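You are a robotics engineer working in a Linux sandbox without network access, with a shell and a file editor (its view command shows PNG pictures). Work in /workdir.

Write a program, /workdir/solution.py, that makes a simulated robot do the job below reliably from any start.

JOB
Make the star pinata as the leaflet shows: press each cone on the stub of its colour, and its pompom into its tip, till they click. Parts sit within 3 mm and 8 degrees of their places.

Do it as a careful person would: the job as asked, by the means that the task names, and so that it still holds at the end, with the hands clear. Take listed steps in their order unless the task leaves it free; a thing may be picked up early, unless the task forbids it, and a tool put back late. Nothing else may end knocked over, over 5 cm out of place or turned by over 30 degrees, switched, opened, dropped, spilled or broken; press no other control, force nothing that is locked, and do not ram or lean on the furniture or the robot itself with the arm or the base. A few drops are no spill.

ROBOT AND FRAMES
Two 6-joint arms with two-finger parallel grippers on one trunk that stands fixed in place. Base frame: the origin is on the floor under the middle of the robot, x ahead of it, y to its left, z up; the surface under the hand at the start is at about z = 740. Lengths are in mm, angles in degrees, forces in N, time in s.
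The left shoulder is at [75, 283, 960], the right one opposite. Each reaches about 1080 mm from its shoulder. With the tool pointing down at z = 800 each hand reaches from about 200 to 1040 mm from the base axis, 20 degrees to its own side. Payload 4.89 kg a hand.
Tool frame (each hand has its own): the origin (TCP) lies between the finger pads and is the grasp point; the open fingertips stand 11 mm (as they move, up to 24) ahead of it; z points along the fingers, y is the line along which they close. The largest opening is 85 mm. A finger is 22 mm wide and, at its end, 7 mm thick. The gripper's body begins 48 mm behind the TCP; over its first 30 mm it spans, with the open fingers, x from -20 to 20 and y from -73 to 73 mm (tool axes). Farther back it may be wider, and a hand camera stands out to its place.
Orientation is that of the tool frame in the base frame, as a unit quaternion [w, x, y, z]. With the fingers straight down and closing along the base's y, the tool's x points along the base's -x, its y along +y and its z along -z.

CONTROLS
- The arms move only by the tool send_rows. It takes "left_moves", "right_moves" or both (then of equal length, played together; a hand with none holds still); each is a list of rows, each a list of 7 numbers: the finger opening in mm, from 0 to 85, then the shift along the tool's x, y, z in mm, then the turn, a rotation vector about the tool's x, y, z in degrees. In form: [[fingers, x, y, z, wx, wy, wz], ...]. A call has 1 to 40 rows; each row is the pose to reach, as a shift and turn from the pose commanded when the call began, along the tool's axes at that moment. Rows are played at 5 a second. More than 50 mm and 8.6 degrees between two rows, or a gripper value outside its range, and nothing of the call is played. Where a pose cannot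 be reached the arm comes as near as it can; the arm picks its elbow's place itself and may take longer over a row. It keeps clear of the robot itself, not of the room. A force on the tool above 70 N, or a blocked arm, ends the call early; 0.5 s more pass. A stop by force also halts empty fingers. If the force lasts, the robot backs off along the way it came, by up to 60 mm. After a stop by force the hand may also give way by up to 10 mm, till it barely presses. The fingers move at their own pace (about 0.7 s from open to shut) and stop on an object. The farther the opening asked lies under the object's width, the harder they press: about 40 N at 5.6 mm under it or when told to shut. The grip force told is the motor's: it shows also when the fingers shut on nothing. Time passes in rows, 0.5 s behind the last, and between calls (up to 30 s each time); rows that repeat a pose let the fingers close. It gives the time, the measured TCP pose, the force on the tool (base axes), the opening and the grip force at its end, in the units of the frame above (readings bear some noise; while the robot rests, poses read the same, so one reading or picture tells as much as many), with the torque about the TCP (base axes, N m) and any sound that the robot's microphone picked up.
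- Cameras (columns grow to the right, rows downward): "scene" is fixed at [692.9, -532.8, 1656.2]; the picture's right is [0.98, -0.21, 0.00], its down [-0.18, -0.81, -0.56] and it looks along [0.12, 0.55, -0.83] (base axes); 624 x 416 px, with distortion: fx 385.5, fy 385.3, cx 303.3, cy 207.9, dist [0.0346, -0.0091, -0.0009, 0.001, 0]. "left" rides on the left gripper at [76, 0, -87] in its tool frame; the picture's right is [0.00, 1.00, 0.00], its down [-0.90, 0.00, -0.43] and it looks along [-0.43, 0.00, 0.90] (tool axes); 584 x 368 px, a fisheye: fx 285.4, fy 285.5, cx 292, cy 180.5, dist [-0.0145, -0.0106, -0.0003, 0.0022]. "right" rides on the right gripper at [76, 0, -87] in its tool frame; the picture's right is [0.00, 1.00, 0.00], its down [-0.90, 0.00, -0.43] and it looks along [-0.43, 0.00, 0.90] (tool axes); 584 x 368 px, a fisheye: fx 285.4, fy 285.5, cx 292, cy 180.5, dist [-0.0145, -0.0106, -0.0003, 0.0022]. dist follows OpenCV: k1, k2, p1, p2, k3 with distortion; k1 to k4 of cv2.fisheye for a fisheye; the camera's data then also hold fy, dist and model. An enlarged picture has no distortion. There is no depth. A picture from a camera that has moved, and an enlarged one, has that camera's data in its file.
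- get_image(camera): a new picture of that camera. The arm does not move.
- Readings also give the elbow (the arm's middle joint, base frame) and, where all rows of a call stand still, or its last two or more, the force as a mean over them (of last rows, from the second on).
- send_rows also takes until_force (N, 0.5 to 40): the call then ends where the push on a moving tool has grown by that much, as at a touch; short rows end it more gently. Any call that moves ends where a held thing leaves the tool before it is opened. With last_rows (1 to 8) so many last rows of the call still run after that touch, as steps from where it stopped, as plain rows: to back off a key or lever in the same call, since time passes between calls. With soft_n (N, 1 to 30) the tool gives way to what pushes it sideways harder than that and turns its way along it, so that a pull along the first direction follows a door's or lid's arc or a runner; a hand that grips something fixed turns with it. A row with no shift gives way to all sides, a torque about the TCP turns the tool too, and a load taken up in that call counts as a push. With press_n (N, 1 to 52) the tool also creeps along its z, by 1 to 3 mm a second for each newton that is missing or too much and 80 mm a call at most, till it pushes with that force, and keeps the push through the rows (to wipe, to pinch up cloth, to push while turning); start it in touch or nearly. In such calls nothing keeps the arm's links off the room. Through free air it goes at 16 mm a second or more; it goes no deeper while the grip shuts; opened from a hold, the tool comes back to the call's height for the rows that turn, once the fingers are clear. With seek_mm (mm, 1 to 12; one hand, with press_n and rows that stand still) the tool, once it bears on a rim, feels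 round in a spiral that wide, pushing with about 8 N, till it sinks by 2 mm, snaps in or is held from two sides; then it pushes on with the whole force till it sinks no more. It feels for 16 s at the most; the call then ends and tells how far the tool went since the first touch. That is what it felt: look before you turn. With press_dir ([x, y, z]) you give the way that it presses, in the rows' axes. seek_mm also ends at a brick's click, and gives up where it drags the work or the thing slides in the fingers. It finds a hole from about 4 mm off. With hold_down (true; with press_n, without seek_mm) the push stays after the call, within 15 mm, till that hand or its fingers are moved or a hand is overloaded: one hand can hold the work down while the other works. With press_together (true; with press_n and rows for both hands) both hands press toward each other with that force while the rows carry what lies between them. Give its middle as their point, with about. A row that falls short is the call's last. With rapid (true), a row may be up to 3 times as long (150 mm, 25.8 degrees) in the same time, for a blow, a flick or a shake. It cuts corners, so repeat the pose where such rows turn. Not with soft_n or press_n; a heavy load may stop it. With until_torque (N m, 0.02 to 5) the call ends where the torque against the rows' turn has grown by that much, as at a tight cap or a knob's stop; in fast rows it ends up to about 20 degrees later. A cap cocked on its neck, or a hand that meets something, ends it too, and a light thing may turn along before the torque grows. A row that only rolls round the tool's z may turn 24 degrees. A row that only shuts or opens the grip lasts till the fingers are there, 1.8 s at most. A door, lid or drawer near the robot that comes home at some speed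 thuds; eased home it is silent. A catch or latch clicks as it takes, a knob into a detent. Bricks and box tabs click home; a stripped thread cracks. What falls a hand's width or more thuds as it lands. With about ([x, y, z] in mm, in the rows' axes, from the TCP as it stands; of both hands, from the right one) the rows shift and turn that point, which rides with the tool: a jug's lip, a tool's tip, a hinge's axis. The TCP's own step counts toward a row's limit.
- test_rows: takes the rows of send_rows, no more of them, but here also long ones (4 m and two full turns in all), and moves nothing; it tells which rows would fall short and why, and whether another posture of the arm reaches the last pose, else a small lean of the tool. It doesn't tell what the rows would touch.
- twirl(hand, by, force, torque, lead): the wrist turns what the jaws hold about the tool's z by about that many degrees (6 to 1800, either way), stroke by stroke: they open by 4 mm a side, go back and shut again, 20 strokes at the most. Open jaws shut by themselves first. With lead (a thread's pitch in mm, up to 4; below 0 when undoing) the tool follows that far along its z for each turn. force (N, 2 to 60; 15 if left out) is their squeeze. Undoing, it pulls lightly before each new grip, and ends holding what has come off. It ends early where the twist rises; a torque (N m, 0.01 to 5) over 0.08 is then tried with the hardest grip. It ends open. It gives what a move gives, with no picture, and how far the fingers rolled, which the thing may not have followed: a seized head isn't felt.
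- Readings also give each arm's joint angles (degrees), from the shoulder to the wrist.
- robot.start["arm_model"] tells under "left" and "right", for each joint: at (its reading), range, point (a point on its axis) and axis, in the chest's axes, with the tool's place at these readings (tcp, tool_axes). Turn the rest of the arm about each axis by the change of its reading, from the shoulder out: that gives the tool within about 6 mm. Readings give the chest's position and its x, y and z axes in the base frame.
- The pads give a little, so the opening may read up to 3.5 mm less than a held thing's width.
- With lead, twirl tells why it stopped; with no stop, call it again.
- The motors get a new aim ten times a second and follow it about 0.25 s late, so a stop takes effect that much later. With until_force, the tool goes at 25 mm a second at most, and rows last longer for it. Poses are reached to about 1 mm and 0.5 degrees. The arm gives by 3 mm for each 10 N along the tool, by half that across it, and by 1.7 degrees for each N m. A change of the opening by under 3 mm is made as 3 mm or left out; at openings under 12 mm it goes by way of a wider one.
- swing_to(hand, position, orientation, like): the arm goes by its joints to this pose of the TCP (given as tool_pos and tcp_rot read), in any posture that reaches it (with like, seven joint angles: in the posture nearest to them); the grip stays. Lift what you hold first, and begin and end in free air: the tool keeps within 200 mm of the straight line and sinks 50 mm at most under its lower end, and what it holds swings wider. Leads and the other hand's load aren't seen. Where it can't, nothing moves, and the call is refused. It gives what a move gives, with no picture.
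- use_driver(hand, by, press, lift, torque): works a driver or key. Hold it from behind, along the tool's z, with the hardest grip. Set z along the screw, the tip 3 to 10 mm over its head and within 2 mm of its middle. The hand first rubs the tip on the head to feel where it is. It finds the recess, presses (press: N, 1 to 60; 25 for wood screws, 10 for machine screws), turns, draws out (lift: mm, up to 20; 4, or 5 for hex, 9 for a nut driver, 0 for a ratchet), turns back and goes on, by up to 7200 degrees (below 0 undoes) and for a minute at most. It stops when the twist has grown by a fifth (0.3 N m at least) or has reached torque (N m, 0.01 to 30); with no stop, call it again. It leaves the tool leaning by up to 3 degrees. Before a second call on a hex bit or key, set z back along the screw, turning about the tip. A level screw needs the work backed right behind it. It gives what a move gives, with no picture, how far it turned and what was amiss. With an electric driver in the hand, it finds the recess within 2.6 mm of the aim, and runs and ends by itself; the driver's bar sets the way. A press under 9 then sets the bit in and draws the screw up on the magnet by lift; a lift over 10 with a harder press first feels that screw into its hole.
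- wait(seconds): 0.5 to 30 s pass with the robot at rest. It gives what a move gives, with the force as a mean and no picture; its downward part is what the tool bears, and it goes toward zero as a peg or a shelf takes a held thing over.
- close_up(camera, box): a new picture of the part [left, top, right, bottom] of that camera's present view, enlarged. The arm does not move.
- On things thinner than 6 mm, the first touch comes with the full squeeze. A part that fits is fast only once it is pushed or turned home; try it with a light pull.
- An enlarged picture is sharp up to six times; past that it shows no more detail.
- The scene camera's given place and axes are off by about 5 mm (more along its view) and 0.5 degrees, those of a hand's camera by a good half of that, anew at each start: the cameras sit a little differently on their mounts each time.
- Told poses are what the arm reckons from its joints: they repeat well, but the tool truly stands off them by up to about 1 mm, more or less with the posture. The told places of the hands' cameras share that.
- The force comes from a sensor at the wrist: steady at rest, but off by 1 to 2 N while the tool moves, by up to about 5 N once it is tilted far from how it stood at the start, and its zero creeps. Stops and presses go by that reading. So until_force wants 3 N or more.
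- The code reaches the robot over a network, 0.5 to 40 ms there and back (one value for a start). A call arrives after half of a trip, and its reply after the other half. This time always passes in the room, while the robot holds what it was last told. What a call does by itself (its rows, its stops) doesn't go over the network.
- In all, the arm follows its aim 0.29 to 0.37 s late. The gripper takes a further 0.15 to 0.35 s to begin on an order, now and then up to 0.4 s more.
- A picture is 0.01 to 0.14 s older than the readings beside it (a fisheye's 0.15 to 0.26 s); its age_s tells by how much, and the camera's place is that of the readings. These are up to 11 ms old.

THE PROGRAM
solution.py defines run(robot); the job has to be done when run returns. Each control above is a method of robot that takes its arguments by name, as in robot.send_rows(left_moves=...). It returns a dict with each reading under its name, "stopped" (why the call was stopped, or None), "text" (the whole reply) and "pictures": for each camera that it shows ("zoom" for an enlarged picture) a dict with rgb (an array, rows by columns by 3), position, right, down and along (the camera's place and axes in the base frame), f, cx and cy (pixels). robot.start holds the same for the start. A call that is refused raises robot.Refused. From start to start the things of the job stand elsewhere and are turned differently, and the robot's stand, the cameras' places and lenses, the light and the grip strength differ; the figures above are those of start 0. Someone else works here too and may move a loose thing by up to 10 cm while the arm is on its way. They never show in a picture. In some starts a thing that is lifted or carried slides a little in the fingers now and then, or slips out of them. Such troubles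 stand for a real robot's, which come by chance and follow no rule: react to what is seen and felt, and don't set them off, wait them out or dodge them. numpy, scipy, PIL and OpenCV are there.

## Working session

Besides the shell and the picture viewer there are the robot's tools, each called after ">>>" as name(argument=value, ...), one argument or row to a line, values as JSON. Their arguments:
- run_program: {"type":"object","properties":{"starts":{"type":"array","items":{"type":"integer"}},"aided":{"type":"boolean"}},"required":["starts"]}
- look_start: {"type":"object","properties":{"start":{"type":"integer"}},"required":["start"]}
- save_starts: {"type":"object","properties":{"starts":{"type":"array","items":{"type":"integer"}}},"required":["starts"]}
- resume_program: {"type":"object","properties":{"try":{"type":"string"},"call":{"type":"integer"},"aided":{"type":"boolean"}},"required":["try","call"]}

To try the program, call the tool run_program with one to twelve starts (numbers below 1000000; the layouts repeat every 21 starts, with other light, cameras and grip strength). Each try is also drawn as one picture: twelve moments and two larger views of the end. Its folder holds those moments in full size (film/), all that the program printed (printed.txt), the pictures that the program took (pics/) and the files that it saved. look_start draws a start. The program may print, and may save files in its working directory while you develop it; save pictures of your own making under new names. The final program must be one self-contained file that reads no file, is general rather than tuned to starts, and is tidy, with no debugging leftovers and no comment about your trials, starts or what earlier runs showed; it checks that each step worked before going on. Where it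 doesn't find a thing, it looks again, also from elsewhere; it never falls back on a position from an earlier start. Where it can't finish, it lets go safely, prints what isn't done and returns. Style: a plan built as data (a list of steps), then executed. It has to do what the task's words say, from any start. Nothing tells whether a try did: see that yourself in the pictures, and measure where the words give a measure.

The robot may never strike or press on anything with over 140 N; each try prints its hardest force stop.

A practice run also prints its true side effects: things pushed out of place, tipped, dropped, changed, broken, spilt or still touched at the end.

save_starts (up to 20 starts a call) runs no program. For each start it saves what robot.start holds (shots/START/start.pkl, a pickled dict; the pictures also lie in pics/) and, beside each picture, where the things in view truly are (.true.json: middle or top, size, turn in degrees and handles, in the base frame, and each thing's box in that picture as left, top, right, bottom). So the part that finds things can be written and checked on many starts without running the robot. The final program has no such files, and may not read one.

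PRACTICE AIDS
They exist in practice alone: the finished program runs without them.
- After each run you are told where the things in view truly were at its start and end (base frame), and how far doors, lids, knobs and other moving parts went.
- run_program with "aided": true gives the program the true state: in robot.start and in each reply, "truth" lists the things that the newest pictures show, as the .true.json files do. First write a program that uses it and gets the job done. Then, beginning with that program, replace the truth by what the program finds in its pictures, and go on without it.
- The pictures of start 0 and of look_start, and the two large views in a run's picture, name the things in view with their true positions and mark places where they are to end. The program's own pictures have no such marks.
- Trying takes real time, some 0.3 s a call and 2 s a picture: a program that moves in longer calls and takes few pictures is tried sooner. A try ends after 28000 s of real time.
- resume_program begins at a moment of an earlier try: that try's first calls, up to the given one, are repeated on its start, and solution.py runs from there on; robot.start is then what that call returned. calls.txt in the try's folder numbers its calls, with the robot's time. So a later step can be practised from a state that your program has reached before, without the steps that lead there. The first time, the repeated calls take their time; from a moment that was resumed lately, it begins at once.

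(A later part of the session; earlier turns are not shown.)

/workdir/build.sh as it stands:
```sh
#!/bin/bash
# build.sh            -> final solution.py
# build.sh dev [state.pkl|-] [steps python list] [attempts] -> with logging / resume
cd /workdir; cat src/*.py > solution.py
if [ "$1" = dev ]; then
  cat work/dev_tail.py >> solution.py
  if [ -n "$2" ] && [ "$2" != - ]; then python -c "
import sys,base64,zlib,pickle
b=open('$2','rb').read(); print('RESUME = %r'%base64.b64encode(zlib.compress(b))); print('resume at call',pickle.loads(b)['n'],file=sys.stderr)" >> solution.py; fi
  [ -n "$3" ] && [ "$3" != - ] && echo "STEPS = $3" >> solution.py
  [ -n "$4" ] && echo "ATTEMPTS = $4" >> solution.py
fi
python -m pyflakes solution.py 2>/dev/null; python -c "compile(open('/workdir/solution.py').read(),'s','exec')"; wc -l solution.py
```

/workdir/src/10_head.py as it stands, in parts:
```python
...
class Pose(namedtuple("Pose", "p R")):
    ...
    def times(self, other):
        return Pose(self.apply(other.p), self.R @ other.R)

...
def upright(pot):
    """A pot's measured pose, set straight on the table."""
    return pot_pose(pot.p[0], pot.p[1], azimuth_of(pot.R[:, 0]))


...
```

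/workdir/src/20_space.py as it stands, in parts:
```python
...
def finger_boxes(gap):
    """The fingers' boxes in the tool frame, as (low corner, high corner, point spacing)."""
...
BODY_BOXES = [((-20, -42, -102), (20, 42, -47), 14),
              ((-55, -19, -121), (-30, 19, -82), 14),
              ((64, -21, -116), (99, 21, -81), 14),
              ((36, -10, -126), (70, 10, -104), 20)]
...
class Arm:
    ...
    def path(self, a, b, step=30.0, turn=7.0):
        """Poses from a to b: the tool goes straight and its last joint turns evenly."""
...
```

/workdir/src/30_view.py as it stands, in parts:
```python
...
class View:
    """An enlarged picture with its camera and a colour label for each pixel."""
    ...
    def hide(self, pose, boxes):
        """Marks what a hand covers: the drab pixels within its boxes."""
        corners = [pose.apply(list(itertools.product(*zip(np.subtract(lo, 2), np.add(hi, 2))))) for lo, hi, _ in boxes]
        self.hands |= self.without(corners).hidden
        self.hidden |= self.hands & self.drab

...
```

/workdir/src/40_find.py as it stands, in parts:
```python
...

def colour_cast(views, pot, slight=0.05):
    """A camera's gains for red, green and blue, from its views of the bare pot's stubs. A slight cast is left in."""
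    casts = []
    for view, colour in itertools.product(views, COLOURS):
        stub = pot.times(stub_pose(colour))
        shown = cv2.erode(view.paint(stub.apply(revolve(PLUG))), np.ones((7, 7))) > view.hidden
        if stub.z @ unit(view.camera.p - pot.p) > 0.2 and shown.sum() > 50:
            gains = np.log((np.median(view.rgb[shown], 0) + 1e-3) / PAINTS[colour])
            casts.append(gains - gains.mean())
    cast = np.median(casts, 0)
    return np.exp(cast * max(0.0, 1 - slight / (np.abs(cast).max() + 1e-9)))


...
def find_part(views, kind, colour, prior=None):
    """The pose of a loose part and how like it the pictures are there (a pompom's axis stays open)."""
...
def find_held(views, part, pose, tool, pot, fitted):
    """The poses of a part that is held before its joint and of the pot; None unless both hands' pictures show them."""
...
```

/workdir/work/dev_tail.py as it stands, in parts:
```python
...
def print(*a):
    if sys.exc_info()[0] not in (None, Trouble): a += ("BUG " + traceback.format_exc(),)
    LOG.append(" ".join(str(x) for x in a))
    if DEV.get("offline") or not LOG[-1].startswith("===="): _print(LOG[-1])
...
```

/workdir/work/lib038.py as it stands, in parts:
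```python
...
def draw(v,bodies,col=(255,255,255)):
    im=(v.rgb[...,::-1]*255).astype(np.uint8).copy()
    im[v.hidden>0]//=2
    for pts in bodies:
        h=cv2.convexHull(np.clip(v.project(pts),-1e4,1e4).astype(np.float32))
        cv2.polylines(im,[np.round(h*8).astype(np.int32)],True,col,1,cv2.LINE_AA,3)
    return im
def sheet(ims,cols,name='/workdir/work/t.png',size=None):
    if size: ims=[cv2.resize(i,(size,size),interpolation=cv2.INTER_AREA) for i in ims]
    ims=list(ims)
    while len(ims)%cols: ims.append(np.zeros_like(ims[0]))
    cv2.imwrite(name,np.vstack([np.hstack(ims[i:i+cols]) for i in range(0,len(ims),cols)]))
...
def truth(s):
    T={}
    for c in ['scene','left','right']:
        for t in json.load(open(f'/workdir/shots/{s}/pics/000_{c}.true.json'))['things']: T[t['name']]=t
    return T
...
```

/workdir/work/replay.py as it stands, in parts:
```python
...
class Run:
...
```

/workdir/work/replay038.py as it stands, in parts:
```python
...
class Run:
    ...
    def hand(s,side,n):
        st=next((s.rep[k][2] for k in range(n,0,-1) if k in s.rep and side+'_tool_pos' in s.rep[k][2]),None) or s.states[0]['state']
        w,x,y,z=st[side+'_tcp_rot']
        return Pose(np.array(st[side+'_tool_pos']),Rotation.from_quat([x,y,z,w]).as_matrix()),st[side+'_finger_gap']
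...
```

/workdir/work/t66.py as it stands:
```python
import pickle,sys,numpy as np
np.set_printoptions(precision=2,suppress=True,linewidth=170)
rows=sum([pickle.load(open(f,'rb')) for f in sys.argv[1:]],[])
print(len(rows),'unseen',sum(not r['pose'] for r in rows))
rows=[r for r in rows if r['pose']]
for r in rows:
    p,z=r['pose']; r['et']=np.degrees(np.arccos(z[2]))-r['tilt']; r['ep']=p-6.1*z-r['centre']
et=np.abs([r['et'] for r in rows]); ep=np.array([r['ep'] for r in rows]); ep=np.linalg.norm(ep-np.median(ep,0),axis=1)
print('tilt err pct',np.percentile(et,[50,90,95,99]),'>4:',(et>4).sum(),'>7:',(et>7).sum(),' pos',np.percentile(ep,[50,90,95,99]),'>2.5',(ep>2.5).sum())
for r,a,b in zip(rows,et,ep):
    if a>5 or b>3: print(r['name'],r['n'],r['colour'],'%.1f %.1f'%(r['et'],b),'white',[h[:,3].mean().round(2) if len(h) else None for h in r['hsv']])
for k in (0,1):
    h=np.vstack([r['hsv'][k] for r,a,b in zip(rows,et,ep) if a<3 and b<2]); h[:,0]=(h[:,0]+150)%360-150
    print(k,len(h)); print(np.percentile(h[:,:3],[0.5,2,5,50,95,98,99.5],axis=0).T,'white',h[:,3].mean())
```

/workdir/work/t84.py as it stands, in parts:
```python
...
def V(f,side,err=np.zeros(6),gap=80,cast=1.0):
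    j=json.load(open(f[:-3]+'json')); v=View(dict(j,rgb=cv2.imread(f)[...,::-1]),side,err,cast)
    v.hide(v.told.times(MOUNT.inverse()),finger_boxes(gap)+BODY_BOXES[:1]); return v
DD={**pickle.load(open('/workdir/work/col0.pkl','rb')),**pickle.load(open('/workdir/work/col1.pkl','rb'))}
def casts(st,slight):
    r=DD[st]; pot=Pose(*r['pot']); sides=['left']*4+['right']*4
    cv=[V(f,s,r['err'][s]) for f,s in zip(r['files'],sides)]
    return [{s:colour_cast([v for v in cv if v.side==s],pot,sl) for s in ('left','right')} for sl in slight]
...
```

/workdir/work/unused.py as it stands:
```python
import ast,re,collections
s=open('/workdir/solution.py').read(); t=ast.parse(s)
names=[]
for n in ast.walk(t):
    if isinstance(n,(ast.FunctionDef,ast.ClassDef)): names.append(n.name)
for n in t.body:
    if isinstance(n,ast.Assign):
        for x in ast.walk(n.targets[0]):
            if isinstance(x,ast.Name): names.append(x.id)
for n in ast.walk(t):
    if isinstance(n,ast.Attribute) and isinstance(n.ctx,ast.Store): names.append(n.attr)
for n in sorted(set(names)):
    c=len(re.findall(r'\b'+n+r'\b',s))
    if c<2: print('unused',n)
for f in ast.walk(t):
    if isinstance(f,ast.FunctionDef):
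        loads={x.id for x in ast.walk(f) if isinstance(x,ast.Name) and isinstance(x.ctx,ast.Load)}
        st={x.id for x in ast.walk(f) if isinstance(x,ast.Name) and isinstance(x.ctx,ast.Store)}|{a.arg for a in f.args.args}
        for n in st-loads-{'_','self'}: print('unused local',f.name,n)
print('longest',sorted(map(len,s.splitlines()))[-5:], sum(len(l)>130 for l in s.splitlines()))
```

View /workdir/work/t.png

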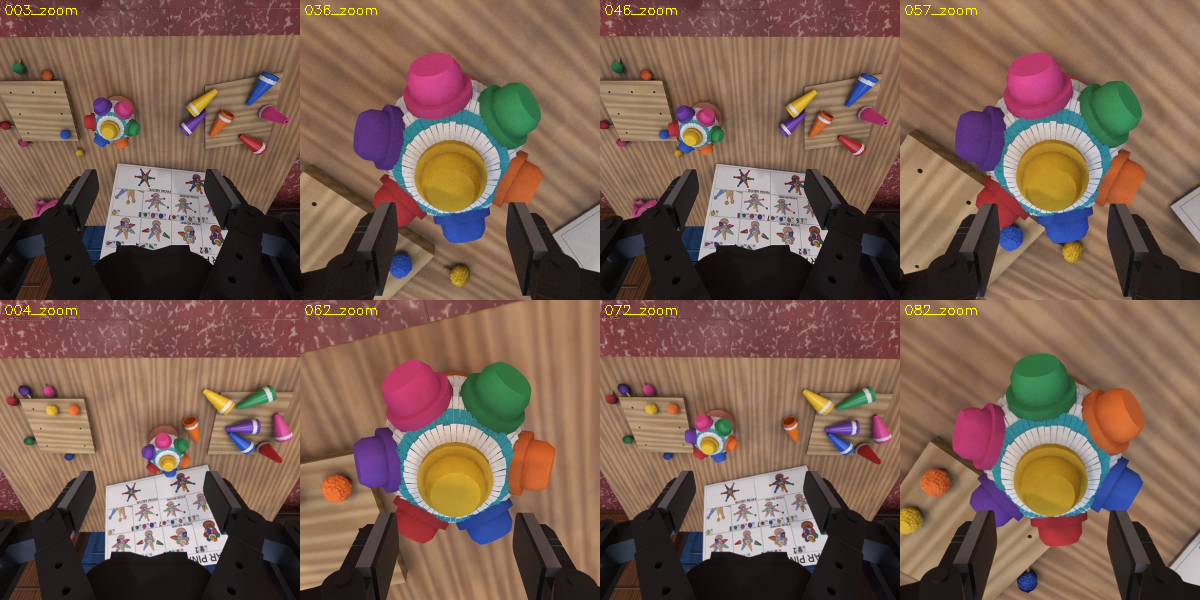

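```bash
cd /workdir; while pgrep -f t84.py >/dev/null; do sleep 3; done; cat > work/t85.py <<'E'
import numpy as np
np.set_printoptions(precision=2,suppress=True,linewidth=170)
L=[l.split('|') for f in('work/sA.txt','work/sB.txt') for l in open(f)]
print([l for l in L if len(l)<2]); L=[l for l in L if len(l)==2]
X={m:np.array([[float(v) for v in l[0].split()[2:]] for l in L if l[0].split()[1]==m]) for m in('none','soft','full')}
for m,x in X.items(): print(m,len(x),'mean',x.mean(0),'\n      min',x.min(0))
for m in('soft','full'): d=X[m]-X['none']; print(m,'dmin',d.min(0),'\n     dmax',d.max(0))
for l in L:
    if l[0].split()[0] in('119','48','40','120'): print(l[0],l[1].strip())
E
python work/t85.py
```

```text
[]
none 35 mean [0.86 0.87 0.87 0.86 0.86 0.91 0.87 0.79 0.81 0.84 0.74 0.8  0.82 0.84] 
      min [0.72 0.76 0.72 0.77 0.6  0.78 0.6  0.39 0.59 0.59 0.48 0.35 0.64 0.59]
soft 35 mean [0.87 0.87 0.87 0.86 0.88 0.91 0.88 0.82 0.8  0.86 0.74 0.82 0.83 0.86] 
      min [0.73 0.77 0.72 0.77 0.62 0.79 0.62 0.67 0.59 0.65 0.56 0.63 0.66 0.69]
full 35 mean [0.87 0.87 0.88 0.86 0.9  0.91 0.88 0.83 0.8  0.88 0.74 0.81 0.83 0.85] 
      min [0.75 0.74 0.74 0.76 0.78 0.79 0.65 0.74 0.59 0.7  0.53 0.67 0.69 0.7 ]
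soft dmin [-0.02 -0.03 -0.01 -0.02 -0.01 -0.01 -0.01 -0.05 -0.03 -0.01 -0.05 -0.05 -0.04 -0.01] 
     dmax [0.06 0.07 0.06 0.03 0.24 0.02 0.04 0.43 0.04 0.12 0.12 0.47 0.04 0.21]
full dmin [-0.1  -0.08 -0.05 -0.06 -0.02 -0.02 -0.05 -0.09 -0.07 -0.05 -0.08 -0.11 -0.04 -0.1 ] 
     dmax [0.13 0.09 0.09 0.04 0.25 0.04 0.07 0.48 0.07 0.18 0.09 0.45 0.06 0.13]
120 none 0.87 0.93 0.89 0.88 0.93 0.92 0.89 0.83 0.82 0.93 0.67 0.73 0.84 0.85  [-0.03  0.02  0.02] [ 0.12  0.   -0.12]
120 soft 0.85 0.93 0.89 0.90 0.93 0.93 0.89 0.78 0.86 0.95 0.66 0.80 0.88 0.95  [-0.03  0.02  0.02] [ 0.12  0.   -0.12]
120 full 0.84 0.93 0.90 0.89 0.93 0.93 0.90 0.75 0.89 0.92 0.70 0.83 0.87 0.95  [-0.03  0.02  0.02] [ 0.12  0.   -0.12]
40 none 0.83 0.90 0.93 0.88 0.93 0.83 0.82 0.76 0.88 0.83 0.77 0.79 0.78 0.68  [ 0.01 -0.   -0.01] [-0.12  0.01  0.11]
40 soft 0.83 0.90 0.92 0.88 0.93 0.83 0.83 0.84 0.85 0.88 0.73 0.78 0.80 0.72  [ 0.01 -0.   -0.01] [-0.12  0.01  0.11]
40 full 0.83 0.89 0.92 0.88 0.93 0.83 0.84 0.89 0.82 0.91 0.69 0.74 0.81 0.71  [ 0.01 -0.   -0.01] [-0.12  0.01  0.11]
48 none 0.89 0.80 0.85 0.84 0.80 0.88 0.87 0.90 0.79 0.90 0.57 0.83 0.69 0.76  [ 0.11  0.   -0.11] [ 0.06  0.02 -0.07]
48 soft 0.87 0.87 0.84 0.87 0.87 0.89 0.89 0.90 0.81 0.91 0.59 0.85 0.70 0.78  [ 0.11  0.   -0.11] [ 0.06  0.02 -0.07]
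48 full 0.79 0.89 0.81 0.88 0.89 0.91 0.88 0.84 0.85 0.87 0.65 0.91 0.69 0.80  [ 0.11  0.   -0.11] [ 0.06  0.02 -0.07]
119 none 0.78 0.92 0.82 0.77 0.94 0.95 0.60 0.39 0.92 0.72 0.48 0.35 0.94 0.59  [-0.07  0.01  0.05] [-0.21  0.04  0.18]
119 soft 0.83 0.91 0.85 0.77 0.94 0.95 0.62 0.82 0.90 0.84 0.60 0.82 0.90 0.80  [-0.07  0.01  0.05] [-0.21  0.04  0.18]
119 full 0.88 0.90 0.87 0.76 0.93 0.95 0.65 0.87 0.88 0.90 0.57 0.80 0.93 0.72  [-0.07  0.01  0.05] [-0.21  0.04  0.18]
```

```bash
cd /workdir; sed -i 's/slight=0.05/slight=0.03/' src/40_find.py; cat > work/t86.py <<'E'
import sys; sys.argv=sys.argv[:1]
exec(open('/workdir/work/t84.py').read())
r=DD[119]; cast=casts(119,(0.03,))[0]; print(cast); P=r['dir']+'/pics/%03d_zoom.png'; ims=[]
for n in (749,801,863,865,877,889):
    for c in (1.0,cast['right']):
        v=V(P%n,'right',r['err']['right'],54 if n==865 else 80,c); s,p=find_part([v],'pompom','purple'); print(n,'%.2f'%s,p and p.p,end='   ')
        im=draw(v,[]); im[v.mask['purple']>0]=(0,255,0); ims.append(im)
    print()
for n,col in ((641,'red'),(648,'red'),(841,'purple')):
    for c in (1.0,cast['right']):
        v=V(P%n,'right',r['err']['right'],25,c); im=draw(v,[]); im[v.mask[col]>0]=(0,255,0); ims.append(im)
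sheet(ims,6,size=240)
E
python work/t86.py
```

```text
{'left': array([0.96, 1.  , 1.03]), 'right': array([0.84, 1.03, 1.16])}
749 0.00 None   749 0.70 [ 908.37 -284.22  751.2 ]   
801 0.44 [ 942.21 -282.14  752.06]   801 0.89 [ 942.96 -281.73  749.36]   
863 0.50 [ 782.38 -120.9   752.02]   863 0.90 [ 782.49 -119.74  749.53]   
865 0.39 [ 781.78 -121.63  752.19]   865 0.90 [ 782.58 -121.01  749.73]   
877 0.43 [ 781.47 -120.32  751.89]   877 0.93 [ 781.75 -119.18  750.32]   
889 0.42 [ 779.38 -121.3   751.93]   889 0.96 [ 779.68 -121.44  752.64]   
```

View /workdir/work/t.png

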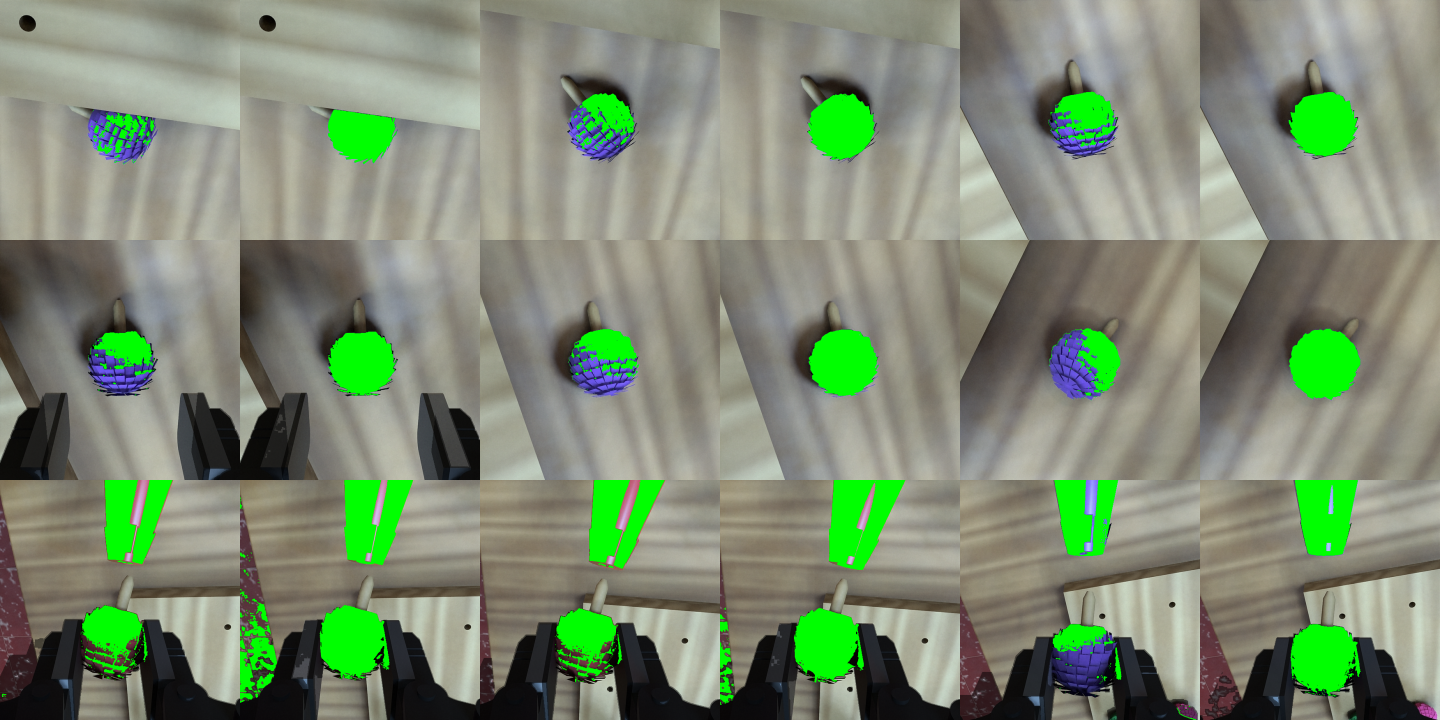

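```bash
cd /workdir; python - <<'E'
import glob,os,json
d='runs/043_start119'
F=sorted(glob.glob(d+'/pics/*_zoom.png'),key=lambda f:int(os.path.basename(f).split('_')[0]))
k=0
for l in open(d+'/calls.txt'):
    l=l.strip(); x=''
    if 'close_up' in l:
        j=json.load(open(F[k][:-3]+'json')); x=(os.path.basename(F[k])[:3],j['position'],j['along']); k+=1
    if 690<int(l.split()[0])<730: print(l,x)
E
cat > work/t87.py <<'E'
import sys; B=sys.argv[1:]; sys.argv=sys.argv[:1]
exec(open('/workdir/work/t84.py').read())
out=[[],[]]
for name in B[1:]:
    R=Run(name); st=int(name.split('start')[1])
    if st not in DD: continue
    cast=casts(st,(0.03,))[0]
    if max(np.abs(np.log(c)).max() for c in cast.values())<0.025: continue
    for k,n,note in R.notes:
        if k!='measure' or note['load'][0][0]!='pompom': continue
        part,load=note['load']; t=R.truth(n+1,part[1]+' pompom')
        if not t or n+1 not in R.pic: continue
        for mode in (0,1):
            views=[]
            for m in (n,n+1):
                nm,a,r=R.rep[m]; side=a['camera']
                v=View(dict(r['pictures']['zoom'],rgb=cv2.imread(R.pic[m])[...,::-1]),side,R.err[side],cast[side] if mode else 1.0)
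                for q in ('left','right'):
                    pose,gap=R.hand(q,m); v.hide(pose,finger_boxes(gap)+BODY_BOXES[:1 if q==side else 4])
                views.append(v)
            tool=R.hand(views[0].side,n)[0]
            poses=find_held(views,part,tool.times(load),tool,upright(note['pot']),note['fitted'])
            out[mode].append(dict(name=name,n=n,colour=part[1],tilt=t['tilt'],centre=t['centre'],pose=poses and (poses[0].p,poses[0].z),hsv=[]))
for mode in (0,1): pickle.dump(out[mode],open('%s%d.pkl'%(B[0],mode),'wb'))
E
N=$(ls runs/0[34][0-9]_start*/notes.pkl | cut -d/ -f2 | awk -F_ '$1>=33'); echo $N | wc -w; (python work/t87.py work/hA $(echo $N | tr ' ' '\n' | sed -n 1~2p) > work/hA.txt 2>&1 &); (python work/t87.py work/hB $(echo $N | tr ' ' '\n' | sed -n 2~2p) > work/hB.txt 2>&1 &)
```

```text
691 1506.5 s send_rows 
692 1510.5 s send_rows 
693 1510.5 s close_up ('749', [802.4, -300.0, 922.2], [0.6069, 0.0961, -0.789])
694 1510.6 s close_up ('750', [802.4, -300.0, 922.2], [0.6069, 0.0961, -0.7889])
695 1514.2 s send_rows 
696 1517.5 s send_rows 
697 1517.5 s close_up ('753', [646.5, 130.3, 1232.4], [0.4931, -0.0054, -0.8699])
698 1520.5 s send_rows 
699 1520.5 s close_up ('755', [648.5, 400.4, 1232.2], [0.4941, -0.0014, -0.8694])
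700 1523.8 s send_rows 
701 1523.9 s close_up ('757', [648.5, -130.4, 1233.1], [0.4921, -0.0021, -0.8706])
702 1526.8 s send_rows 
703 1526.8 s close_up ('759', [648.1, -401.2, 1232.2], [0.4916, 0.0021, -0.8709])
704 1532.4 s send_rows 
705 1532.4 s close_up ('761', [871.1, -382.6, 921.1], [0.2901, 0.5111, -0.8091])
706 1539.1 s send_rows 
707 1539.2 s close_up ('763', [852.7, -280.9, 910.7], [0.3362, -0.019, -0.9416])
708 1542.0 s send_rows 
709 1544.7 s send_rows 
710 1546.4 s send_rows 
711 1548.0 s send_rows 
712 1550.5 s send_rows 
713 1553.3 s send_rows 
714 1554.8 s send_rows 
715 1556.7 s send_rows 
716 1560.4 s send_rows 
717 1563.3 s send_rows 
718 1563.3 s close_up ('774', [647.8, 130.4, 1231.1], [0.494, -0.0014, -0.8695])
719 1566.3 s send_rows 
720 1566.3 s close_up ('776', [647.1, 400.5, 1231.0], [0.4869, -0.0013, -0.8735])
721 1569.7 s send_rows 
722 1569.7 s close_up ('778', [647.3, -130.8, 1232.8], [0.491, 0.0003, -0.8711])
723 1572.7 s send_rows 
724 1572.7 s close_up ('781', [647.8, -400.5, 1232.0], [0.4908, 0.0001, -0.8713])
725 1577.6 s send_rows 
726 1577.6 s close_up ('783', [727.2, 250.3, 1231.3], [0.4946, -0.0061, -0.8692])
727 1580.2 s send_rows 
728 1580.2 s close_up ('785', [537.2, 278.8, 1230.4], [0.4953, 0.0041, -0.8687])
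729 1582.3 s send_rows 
40
```

```bash
cd /workdir; sed -n 100,194p src/20_space.py; grep -n "^def \|^class " src/50_plan.py
```

```text
            skin = grid[(np.isclose(grid, lo) | np.isclose(grid, hi)).any(1)]
            rows += [[*point, 0 if step < 10 else step / 4] for point in skin]
        _hand_balls[gap] = np.array(rows, float)
    return _hand_balls[gap]


# The hand in a few large balls, as the other arm has to reckon with it.
HAND_BULK = np.array([[0, y, z, r] for y, z, r in [(0, 0, 26), (-35, 0, 26), (35, 0, 26), (-45, -40, 36), (45, -40, 36),
                                                   (-45, -80, 36), (45, -80, 36), (0, -60, 36), (0, -110, 56),
                                                   (0, -160, 44), (0, -200, 44)]] + [[80, 0, -98, 32]], float)


def placed(balls, pose):
    return np.c_[pose.apply(balls[:, :3]), balls[:, 3]]


def part_balls(kind):
    """A part's shape as balls in its own frame."""
    if kind == "cone":
        return np.c_[revolve([(s, cone_radius(s)) for s in np.linspace(0, CONE[-1][0], 9)], 12), np.zeros(108)]
    return np.array([[0, 0, 0, BALL]] + [[0, 0, -s, PEG_RADIUS] for s in (15, 19, 22, 25)], float)


# ------------------------------------------------------------------ arms

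def eased(count):
    """Shares of a way, at most 1 / count apart, that begin and end slowly."""
    pace = np.ones(count) if count < 3 else np.r_[0.3, 0.7, np.ones(count - 2), 0.7, 0.3]
    return np.cumsum(pace) / pace.sum()


class Arm:
    """Closed-form kinematics of one arm, measured from the model that the robot gives."""

    LIMITS = np.array([[-120, 120], [-70, 104], [15, 156], [-55, 262], [22, 158], [-168, 168]], float)
    # Balls along the links: shares of the corners that links() lists, and radii.
    SPACING = np.array([np.roll([1 - t, t] + [0] * 7, first) for first, count in ((0, 7), (2, 8), (4, 4), (6, 4), (8, 1))
                        for t in np.linspace(0, 1, count)])
    RADII = np.array([68.0] * 7 + [49.0] * 16 + [56.0])

    def __init__(self, start, side):
        model = start["arm_model"][side]
        chest = np.array(start["chest position"], float)
        point = np.array(model["point"], float) + chest
        axis = np.array(model["axis"], float)
        self.side = 1.0 if side == "left" else -1.0
        self.base = point[0]
        self.upper = norm(cross(point[3] - point[1], axis[1]))
        self.fore = norm(cross(point[4] - point[3], axis[1]))
        self.upper_offset = (point[1] - point[0]) @ axis[1]
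        self.elbow_offset = (point[3] - point[0]) @ axis[1]
        self.offset = (point[5] - point[0]) @ axis[1]
        self.wrist = abs((point[6] - point[5]) @ axis[5])
        self.tool = abs((np.array(model["tcp"]) + chest - point[5]) @ np.array(model["tool_axes"][2]))

    def plane(self, p, z):
        """The last wrist joint, the arm plane's azimuth and normal, and the middle wrist axis."""
        last = p - self.tool * z
        d = last - self.base
        azimuth = azimuth_of(d) - math.degrees(math.asin(self.offset / max(math.hypot(d[0], d[1]), 200.0)))
        across = heading(azimuth + 90)
        return last, azimuth, across, unit(cross(z, across))

    def roll(self, pose):
        link = self.plane(pose.p, pose.z)[3]
        return math.degrees(math.atan2(link @ pose.R[:, 1], -link @ pose.R[:, 0]))

    def rolled(self, p, z, roll):
        """The tool pose at p along z with the last joint at the given angle."""
        return Pose(p, frame(z, spin(z * roll) @ -self.plane(p, z)[3]))

    def joints(self, pose):
        """The joint angles at a tool pose, or None if the arm is too short or too long for it."""
        last, azimuth, across, link = self.plane(pose.p, pose.z)
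        ahead, middle = heading(azimuth), last - self.wrist * link - self.base
        x, h = middle @ ahead, middle[2]
        c = (x * x + h * h - self.upper ** 2 - self.fore ** 2) / (2 * self.upper * self.fore)
        if abs(c) > 1 or norm((last - self.base)[:2]) < 220:
            return None
        bend = math.acos(c)
        lift = math.atan2(x, h) - math.atan2(self.fore * math.sin(bend), self.upper + self.fore * c)
        pitch = (math.degrees(lift + bend + math.atan2(link[2], link @ ahead)) + 76) % 360 - 76
        roll = math.atan2(link @ pose.R[:, 1], -link @ pose.R[:, 0])
        return np.array([azimuth, math.degrees(lift), math.degrees(bend), pitch, angle(pose.z, across), math.degrees(roll)])

    def reaches(self, pose, slack=0.0):
        joints = self.joints(pose)
        return joints is not None and bool((np.abs(joints - np.clip(joints, *self.LIMITS.T)) <= slack).all())

    def strain(self, pose):
        """How near the joints are to their limits: 0 when well inside, 1 for each that is at one."""
        joints = self.joints(pose)
        return float(np.clip(1 - np.abs(joints[:, None] - self.LIMITS).min(1) / 12, 0, 1).sum())

    def links(self, pose, margin=0.0):
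5:class World:
73:def within_reach(arm, pose):
79:def rest_pose(hand):
83:def room_at(hand, solids, poses, gap, least=0.0, slack=0.0):
93:def find_route(world, hand, goal, opening, margin):
149:def viewpoints(hand, target, wishes, solids, rolls=(0, 45, -45, 90, -90, 135, -135)):
164:def load_pose(tool, pose):
170:def pinched_width(kind, load):
179:def usual_sight(part, hand):
185:def lack_of_depth(first, second):
190:def setting_pose(world, part, load, hand, width, least, near=None):
225:def grasp_options(kind, pose):
256:def choose_grasp(world, part, pose, hand, to_set=False, steady=False):
288:def lifting_path(world, hand):
300:def landing_poses(world, hand, worker):
333:def choose_station(world, kind, hands):
356:def pot_grip(world, azimuth=180.0, lean=0.0):
366:def pot_path(pot, place, turn, tool):
373:def follows(arm, poses):
378:def pot_hold(world, arm, place, turn, now=None):
390:def backing_pose(world, part, helper, worker):
401:def watching_wishes(world, hand, used):
411:def finding_wishes(kind, pose, arm):
```

```bash
cd /workdir; while pgrep -f t87.py >/dev/null; do sleep 3; done; cat work/hA.txt work/hB.txt; sed '/^for k in (0,1)/,$d' work/t66.py > work/t88.py; for m in 0 1; do python work/t88.py work/hA$m.pkl work/hB$m.pkl; done
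```

```text
304 unseen 1
tilt err pct [ 1.05  2.69 21.86 70.1 ] >4: 21 >7: 20  pos [ 1.25  2.65 10.58 13.13] >2.5 38
034_start59 500 purple -35.5 12.3 white []
034_start59 503 purple -77.7 13.5 white []
034_start59 506 purple -93.0 13.3 white []
034_start59 510 purple -23.1 12.7 white []
034_start59 513 purple -34.0 12.9 white []
034_start59 517 purple -28.8 11.6 white []
034_start59 522 purple -60.0 12.5 white []
034_start59 525 purple -101.3 11.4 white []
034_start59 551 purple -43.8 13.1 white []
034_start59 554 purple -29.7 11.8 white []
034_start59 557 purple -40.3 12.1 white []
034_start59 561 purple -49.5 13.1 white []
034_start59 564 purple -56.9 13.1 white []
034_start59 568 purple -58.7 12.4 white []
034_start59 571 purple -46.4 13.0 white []
034_start59 574 purple -70.3 12.3 white []
034_start59 725 yellow -7.5 1.2 white []
034_start59 729 yellow 10.4 1.8 white []
037_start49 407 blue -7.0 0.7 white []
037_start68 316 orange -8.2 1.2 white []
033_start28 444 purple 1.8 3.0 white []
033_start28 482 pink 1.6 3.2 white []
037_start55 575 green -0.8 3.1 white []
040_start420012 431 purple 1.8 3.4 white []
040_start420012 591 green 1.7 3.6 white []
304 unseen 0
tilt err pct [ 1.09  2.7  19.88 67.27] >4: 24 >7: 19  pos [ 1.27  2.66 10.33 13.29] >2.5 40
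034_start59 369 blue 6.7 2.8 white []
034_start59 500 purple -30.0 11.9 white []
034_start59 503 purple -67.5 13.8 white []
034_start59 506 purple -93.4 13.3 white []
034_start59 510 purple -21.6 12.8 white []
034_start59 513 purple -34.8 12.7 white []
034_start59 517 purple -28.7 11.6 white []
034_start59 522 purple -60.3 12.6 white []
034_start59 525 purple -77.3 11.5 white []
034_start59 551 purple -36.8 12.5 white []
034_start59 554 purple -22.3 11.9 white []
034_start59 557 purple -40.9 12.6 white []
034_start59 561 purple -50.5 13.3 white []
034_start59 564 purple -50.7 12.9 white []
034_start59 568 purple -58.9 12.4 white []
034_start59 571 purple -44.1 13.4 white []
034_start59 574 purple -70.3 12.3 white []
034_start59 725 yellow -6.5 1.2 white []
034_start59 729 yellow 10.4 1.7 white []
037_start49 407 blue -6.8 0.7 white []
037_start49 648 yellow 5.1 1.3 white []
037_start68 316 orange -8.3 1.2 white []
037_start68 569 yellow -10.3 2.2 white []
033_start28 444 purple 2.0 3.1 white []
033_start28 482 pink 1.7 3.3 white []
033_start28 485 pink 2.3 3.0 white []
037_start55 473 purple -0.0 3.0 white []
037_start55 575 green -0.4 3.1 white []
040_start420012 591 green 1.8 3.6 white []
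```

```bash
cd /workdir; ./build.sh; python work/unused.py; awk 'length>130' solution.py | wc -l; diff work/final_043.py solution.py; md5sum solution.py
```

```text
2219 solution.py
longest [129, 129, 130, 130, 130] 0
0
61a62,71
> # The paints' red, green and blue, as a camera without a colour cast shows them.
> PAINTS = {
>     "orange": (1.0, 0.48, 0.23),
>     "blue": (0.31, 0.48, 1.0),
>     "red": (1.0, 0.28, 0.3),
>     "purple": (0.69, 0.4, 1.0),
>     "pink": (1.0, 0.33, 0.61),
>     "green": (0.43, 1.0, 0.6),
>     "yellow": (1.0, 0.79, 0.22),
> }
463c473
<         self.mount_error = np.zeros(6)
---
>         self.mount_error, self.cast = np.zeros(6), np.ones(3)  # what calibration learns of the camera
561c571
<         view = View(picture, self.side, self.mount_error)
---
>         view = View(picture, self.side, self.mount_error, self.cast)
605c615
<     def __init__(self, picture, side, mount_error):
---
>     def __init__(self, picture, side, mount_error, cast=1.0):
612c622,627
<         hue, saturation, value = cv2.split(cv2.cvtColor(cv2.GaussianBlur(self.rgb, (0, 0), 0.8), cv2.COLOR_RGB2HSV))
---
>         self.label(cast)
> 
>     def label(self, cast):
>         """Sorts the pixels by colour, with the camera's colour cast taken out."""
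>         even = np.minimum(cv2.GaussianBlur(self.rgb, (0, 0), 0.8) / np.float32(cast), 1)
>         hue, saturation, value = cv2.split(cv2.cvtColor(even, cv2.COLOR_RGB2HSV))
899a915,927
> def colour_cast(views, pot, slight=0.03):
>     """A camera's gains for red, green and blue, from its views of the bare pot's stubs. A slight cast is left in."""
>     casts = []
>     for view, colour in itertools.product(views, COLOURS):
>         stub = pot.times(stub_pose(colour))
>         shown = cv2.erode(view.paint(stub.apply(revolve(PLUG))), np.ones((7, 7))) > view.hidden
>         if stub.z @ unit(view.camera.p - pot.p) > 0.2 and shown.sum() > 50:
>             gains = np.log((np.median(view.rgb[shown], 0) + 1e-3) / PAINTS[colour])
>             casts.append(gains - gains.mean())
>     cast = np.median(casts, 0)
>     return np.exp(cast * max(0.0, 1 - slight / (np.abs(cast).max() + 1e-9)))
> 
> 
1736c1764
<         """Learns how the hand cameras sit on their mounts, from views of the pot."""
---
>         """Learns how the hand cameras sit on their mounts and how they show colours, from views of the pot."""
1751c1779
<             hand.mount_error = errors[hand.side]
---
>             hand.mount_error, hand.cast = errors[hand.side], colour_cast([view for view in views if view.side == hand.side], pot)
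1753a1782
>             view.label(self.rig.hands[view.side].cast)
2117dae72afd0e317a0a930d7e7a7bd4  solution.py
```

```bash
cd /workdir; cp solution.py work/final_044.py; rm -rf src_044; cp -r src src_044
```

```text
(no output)
```

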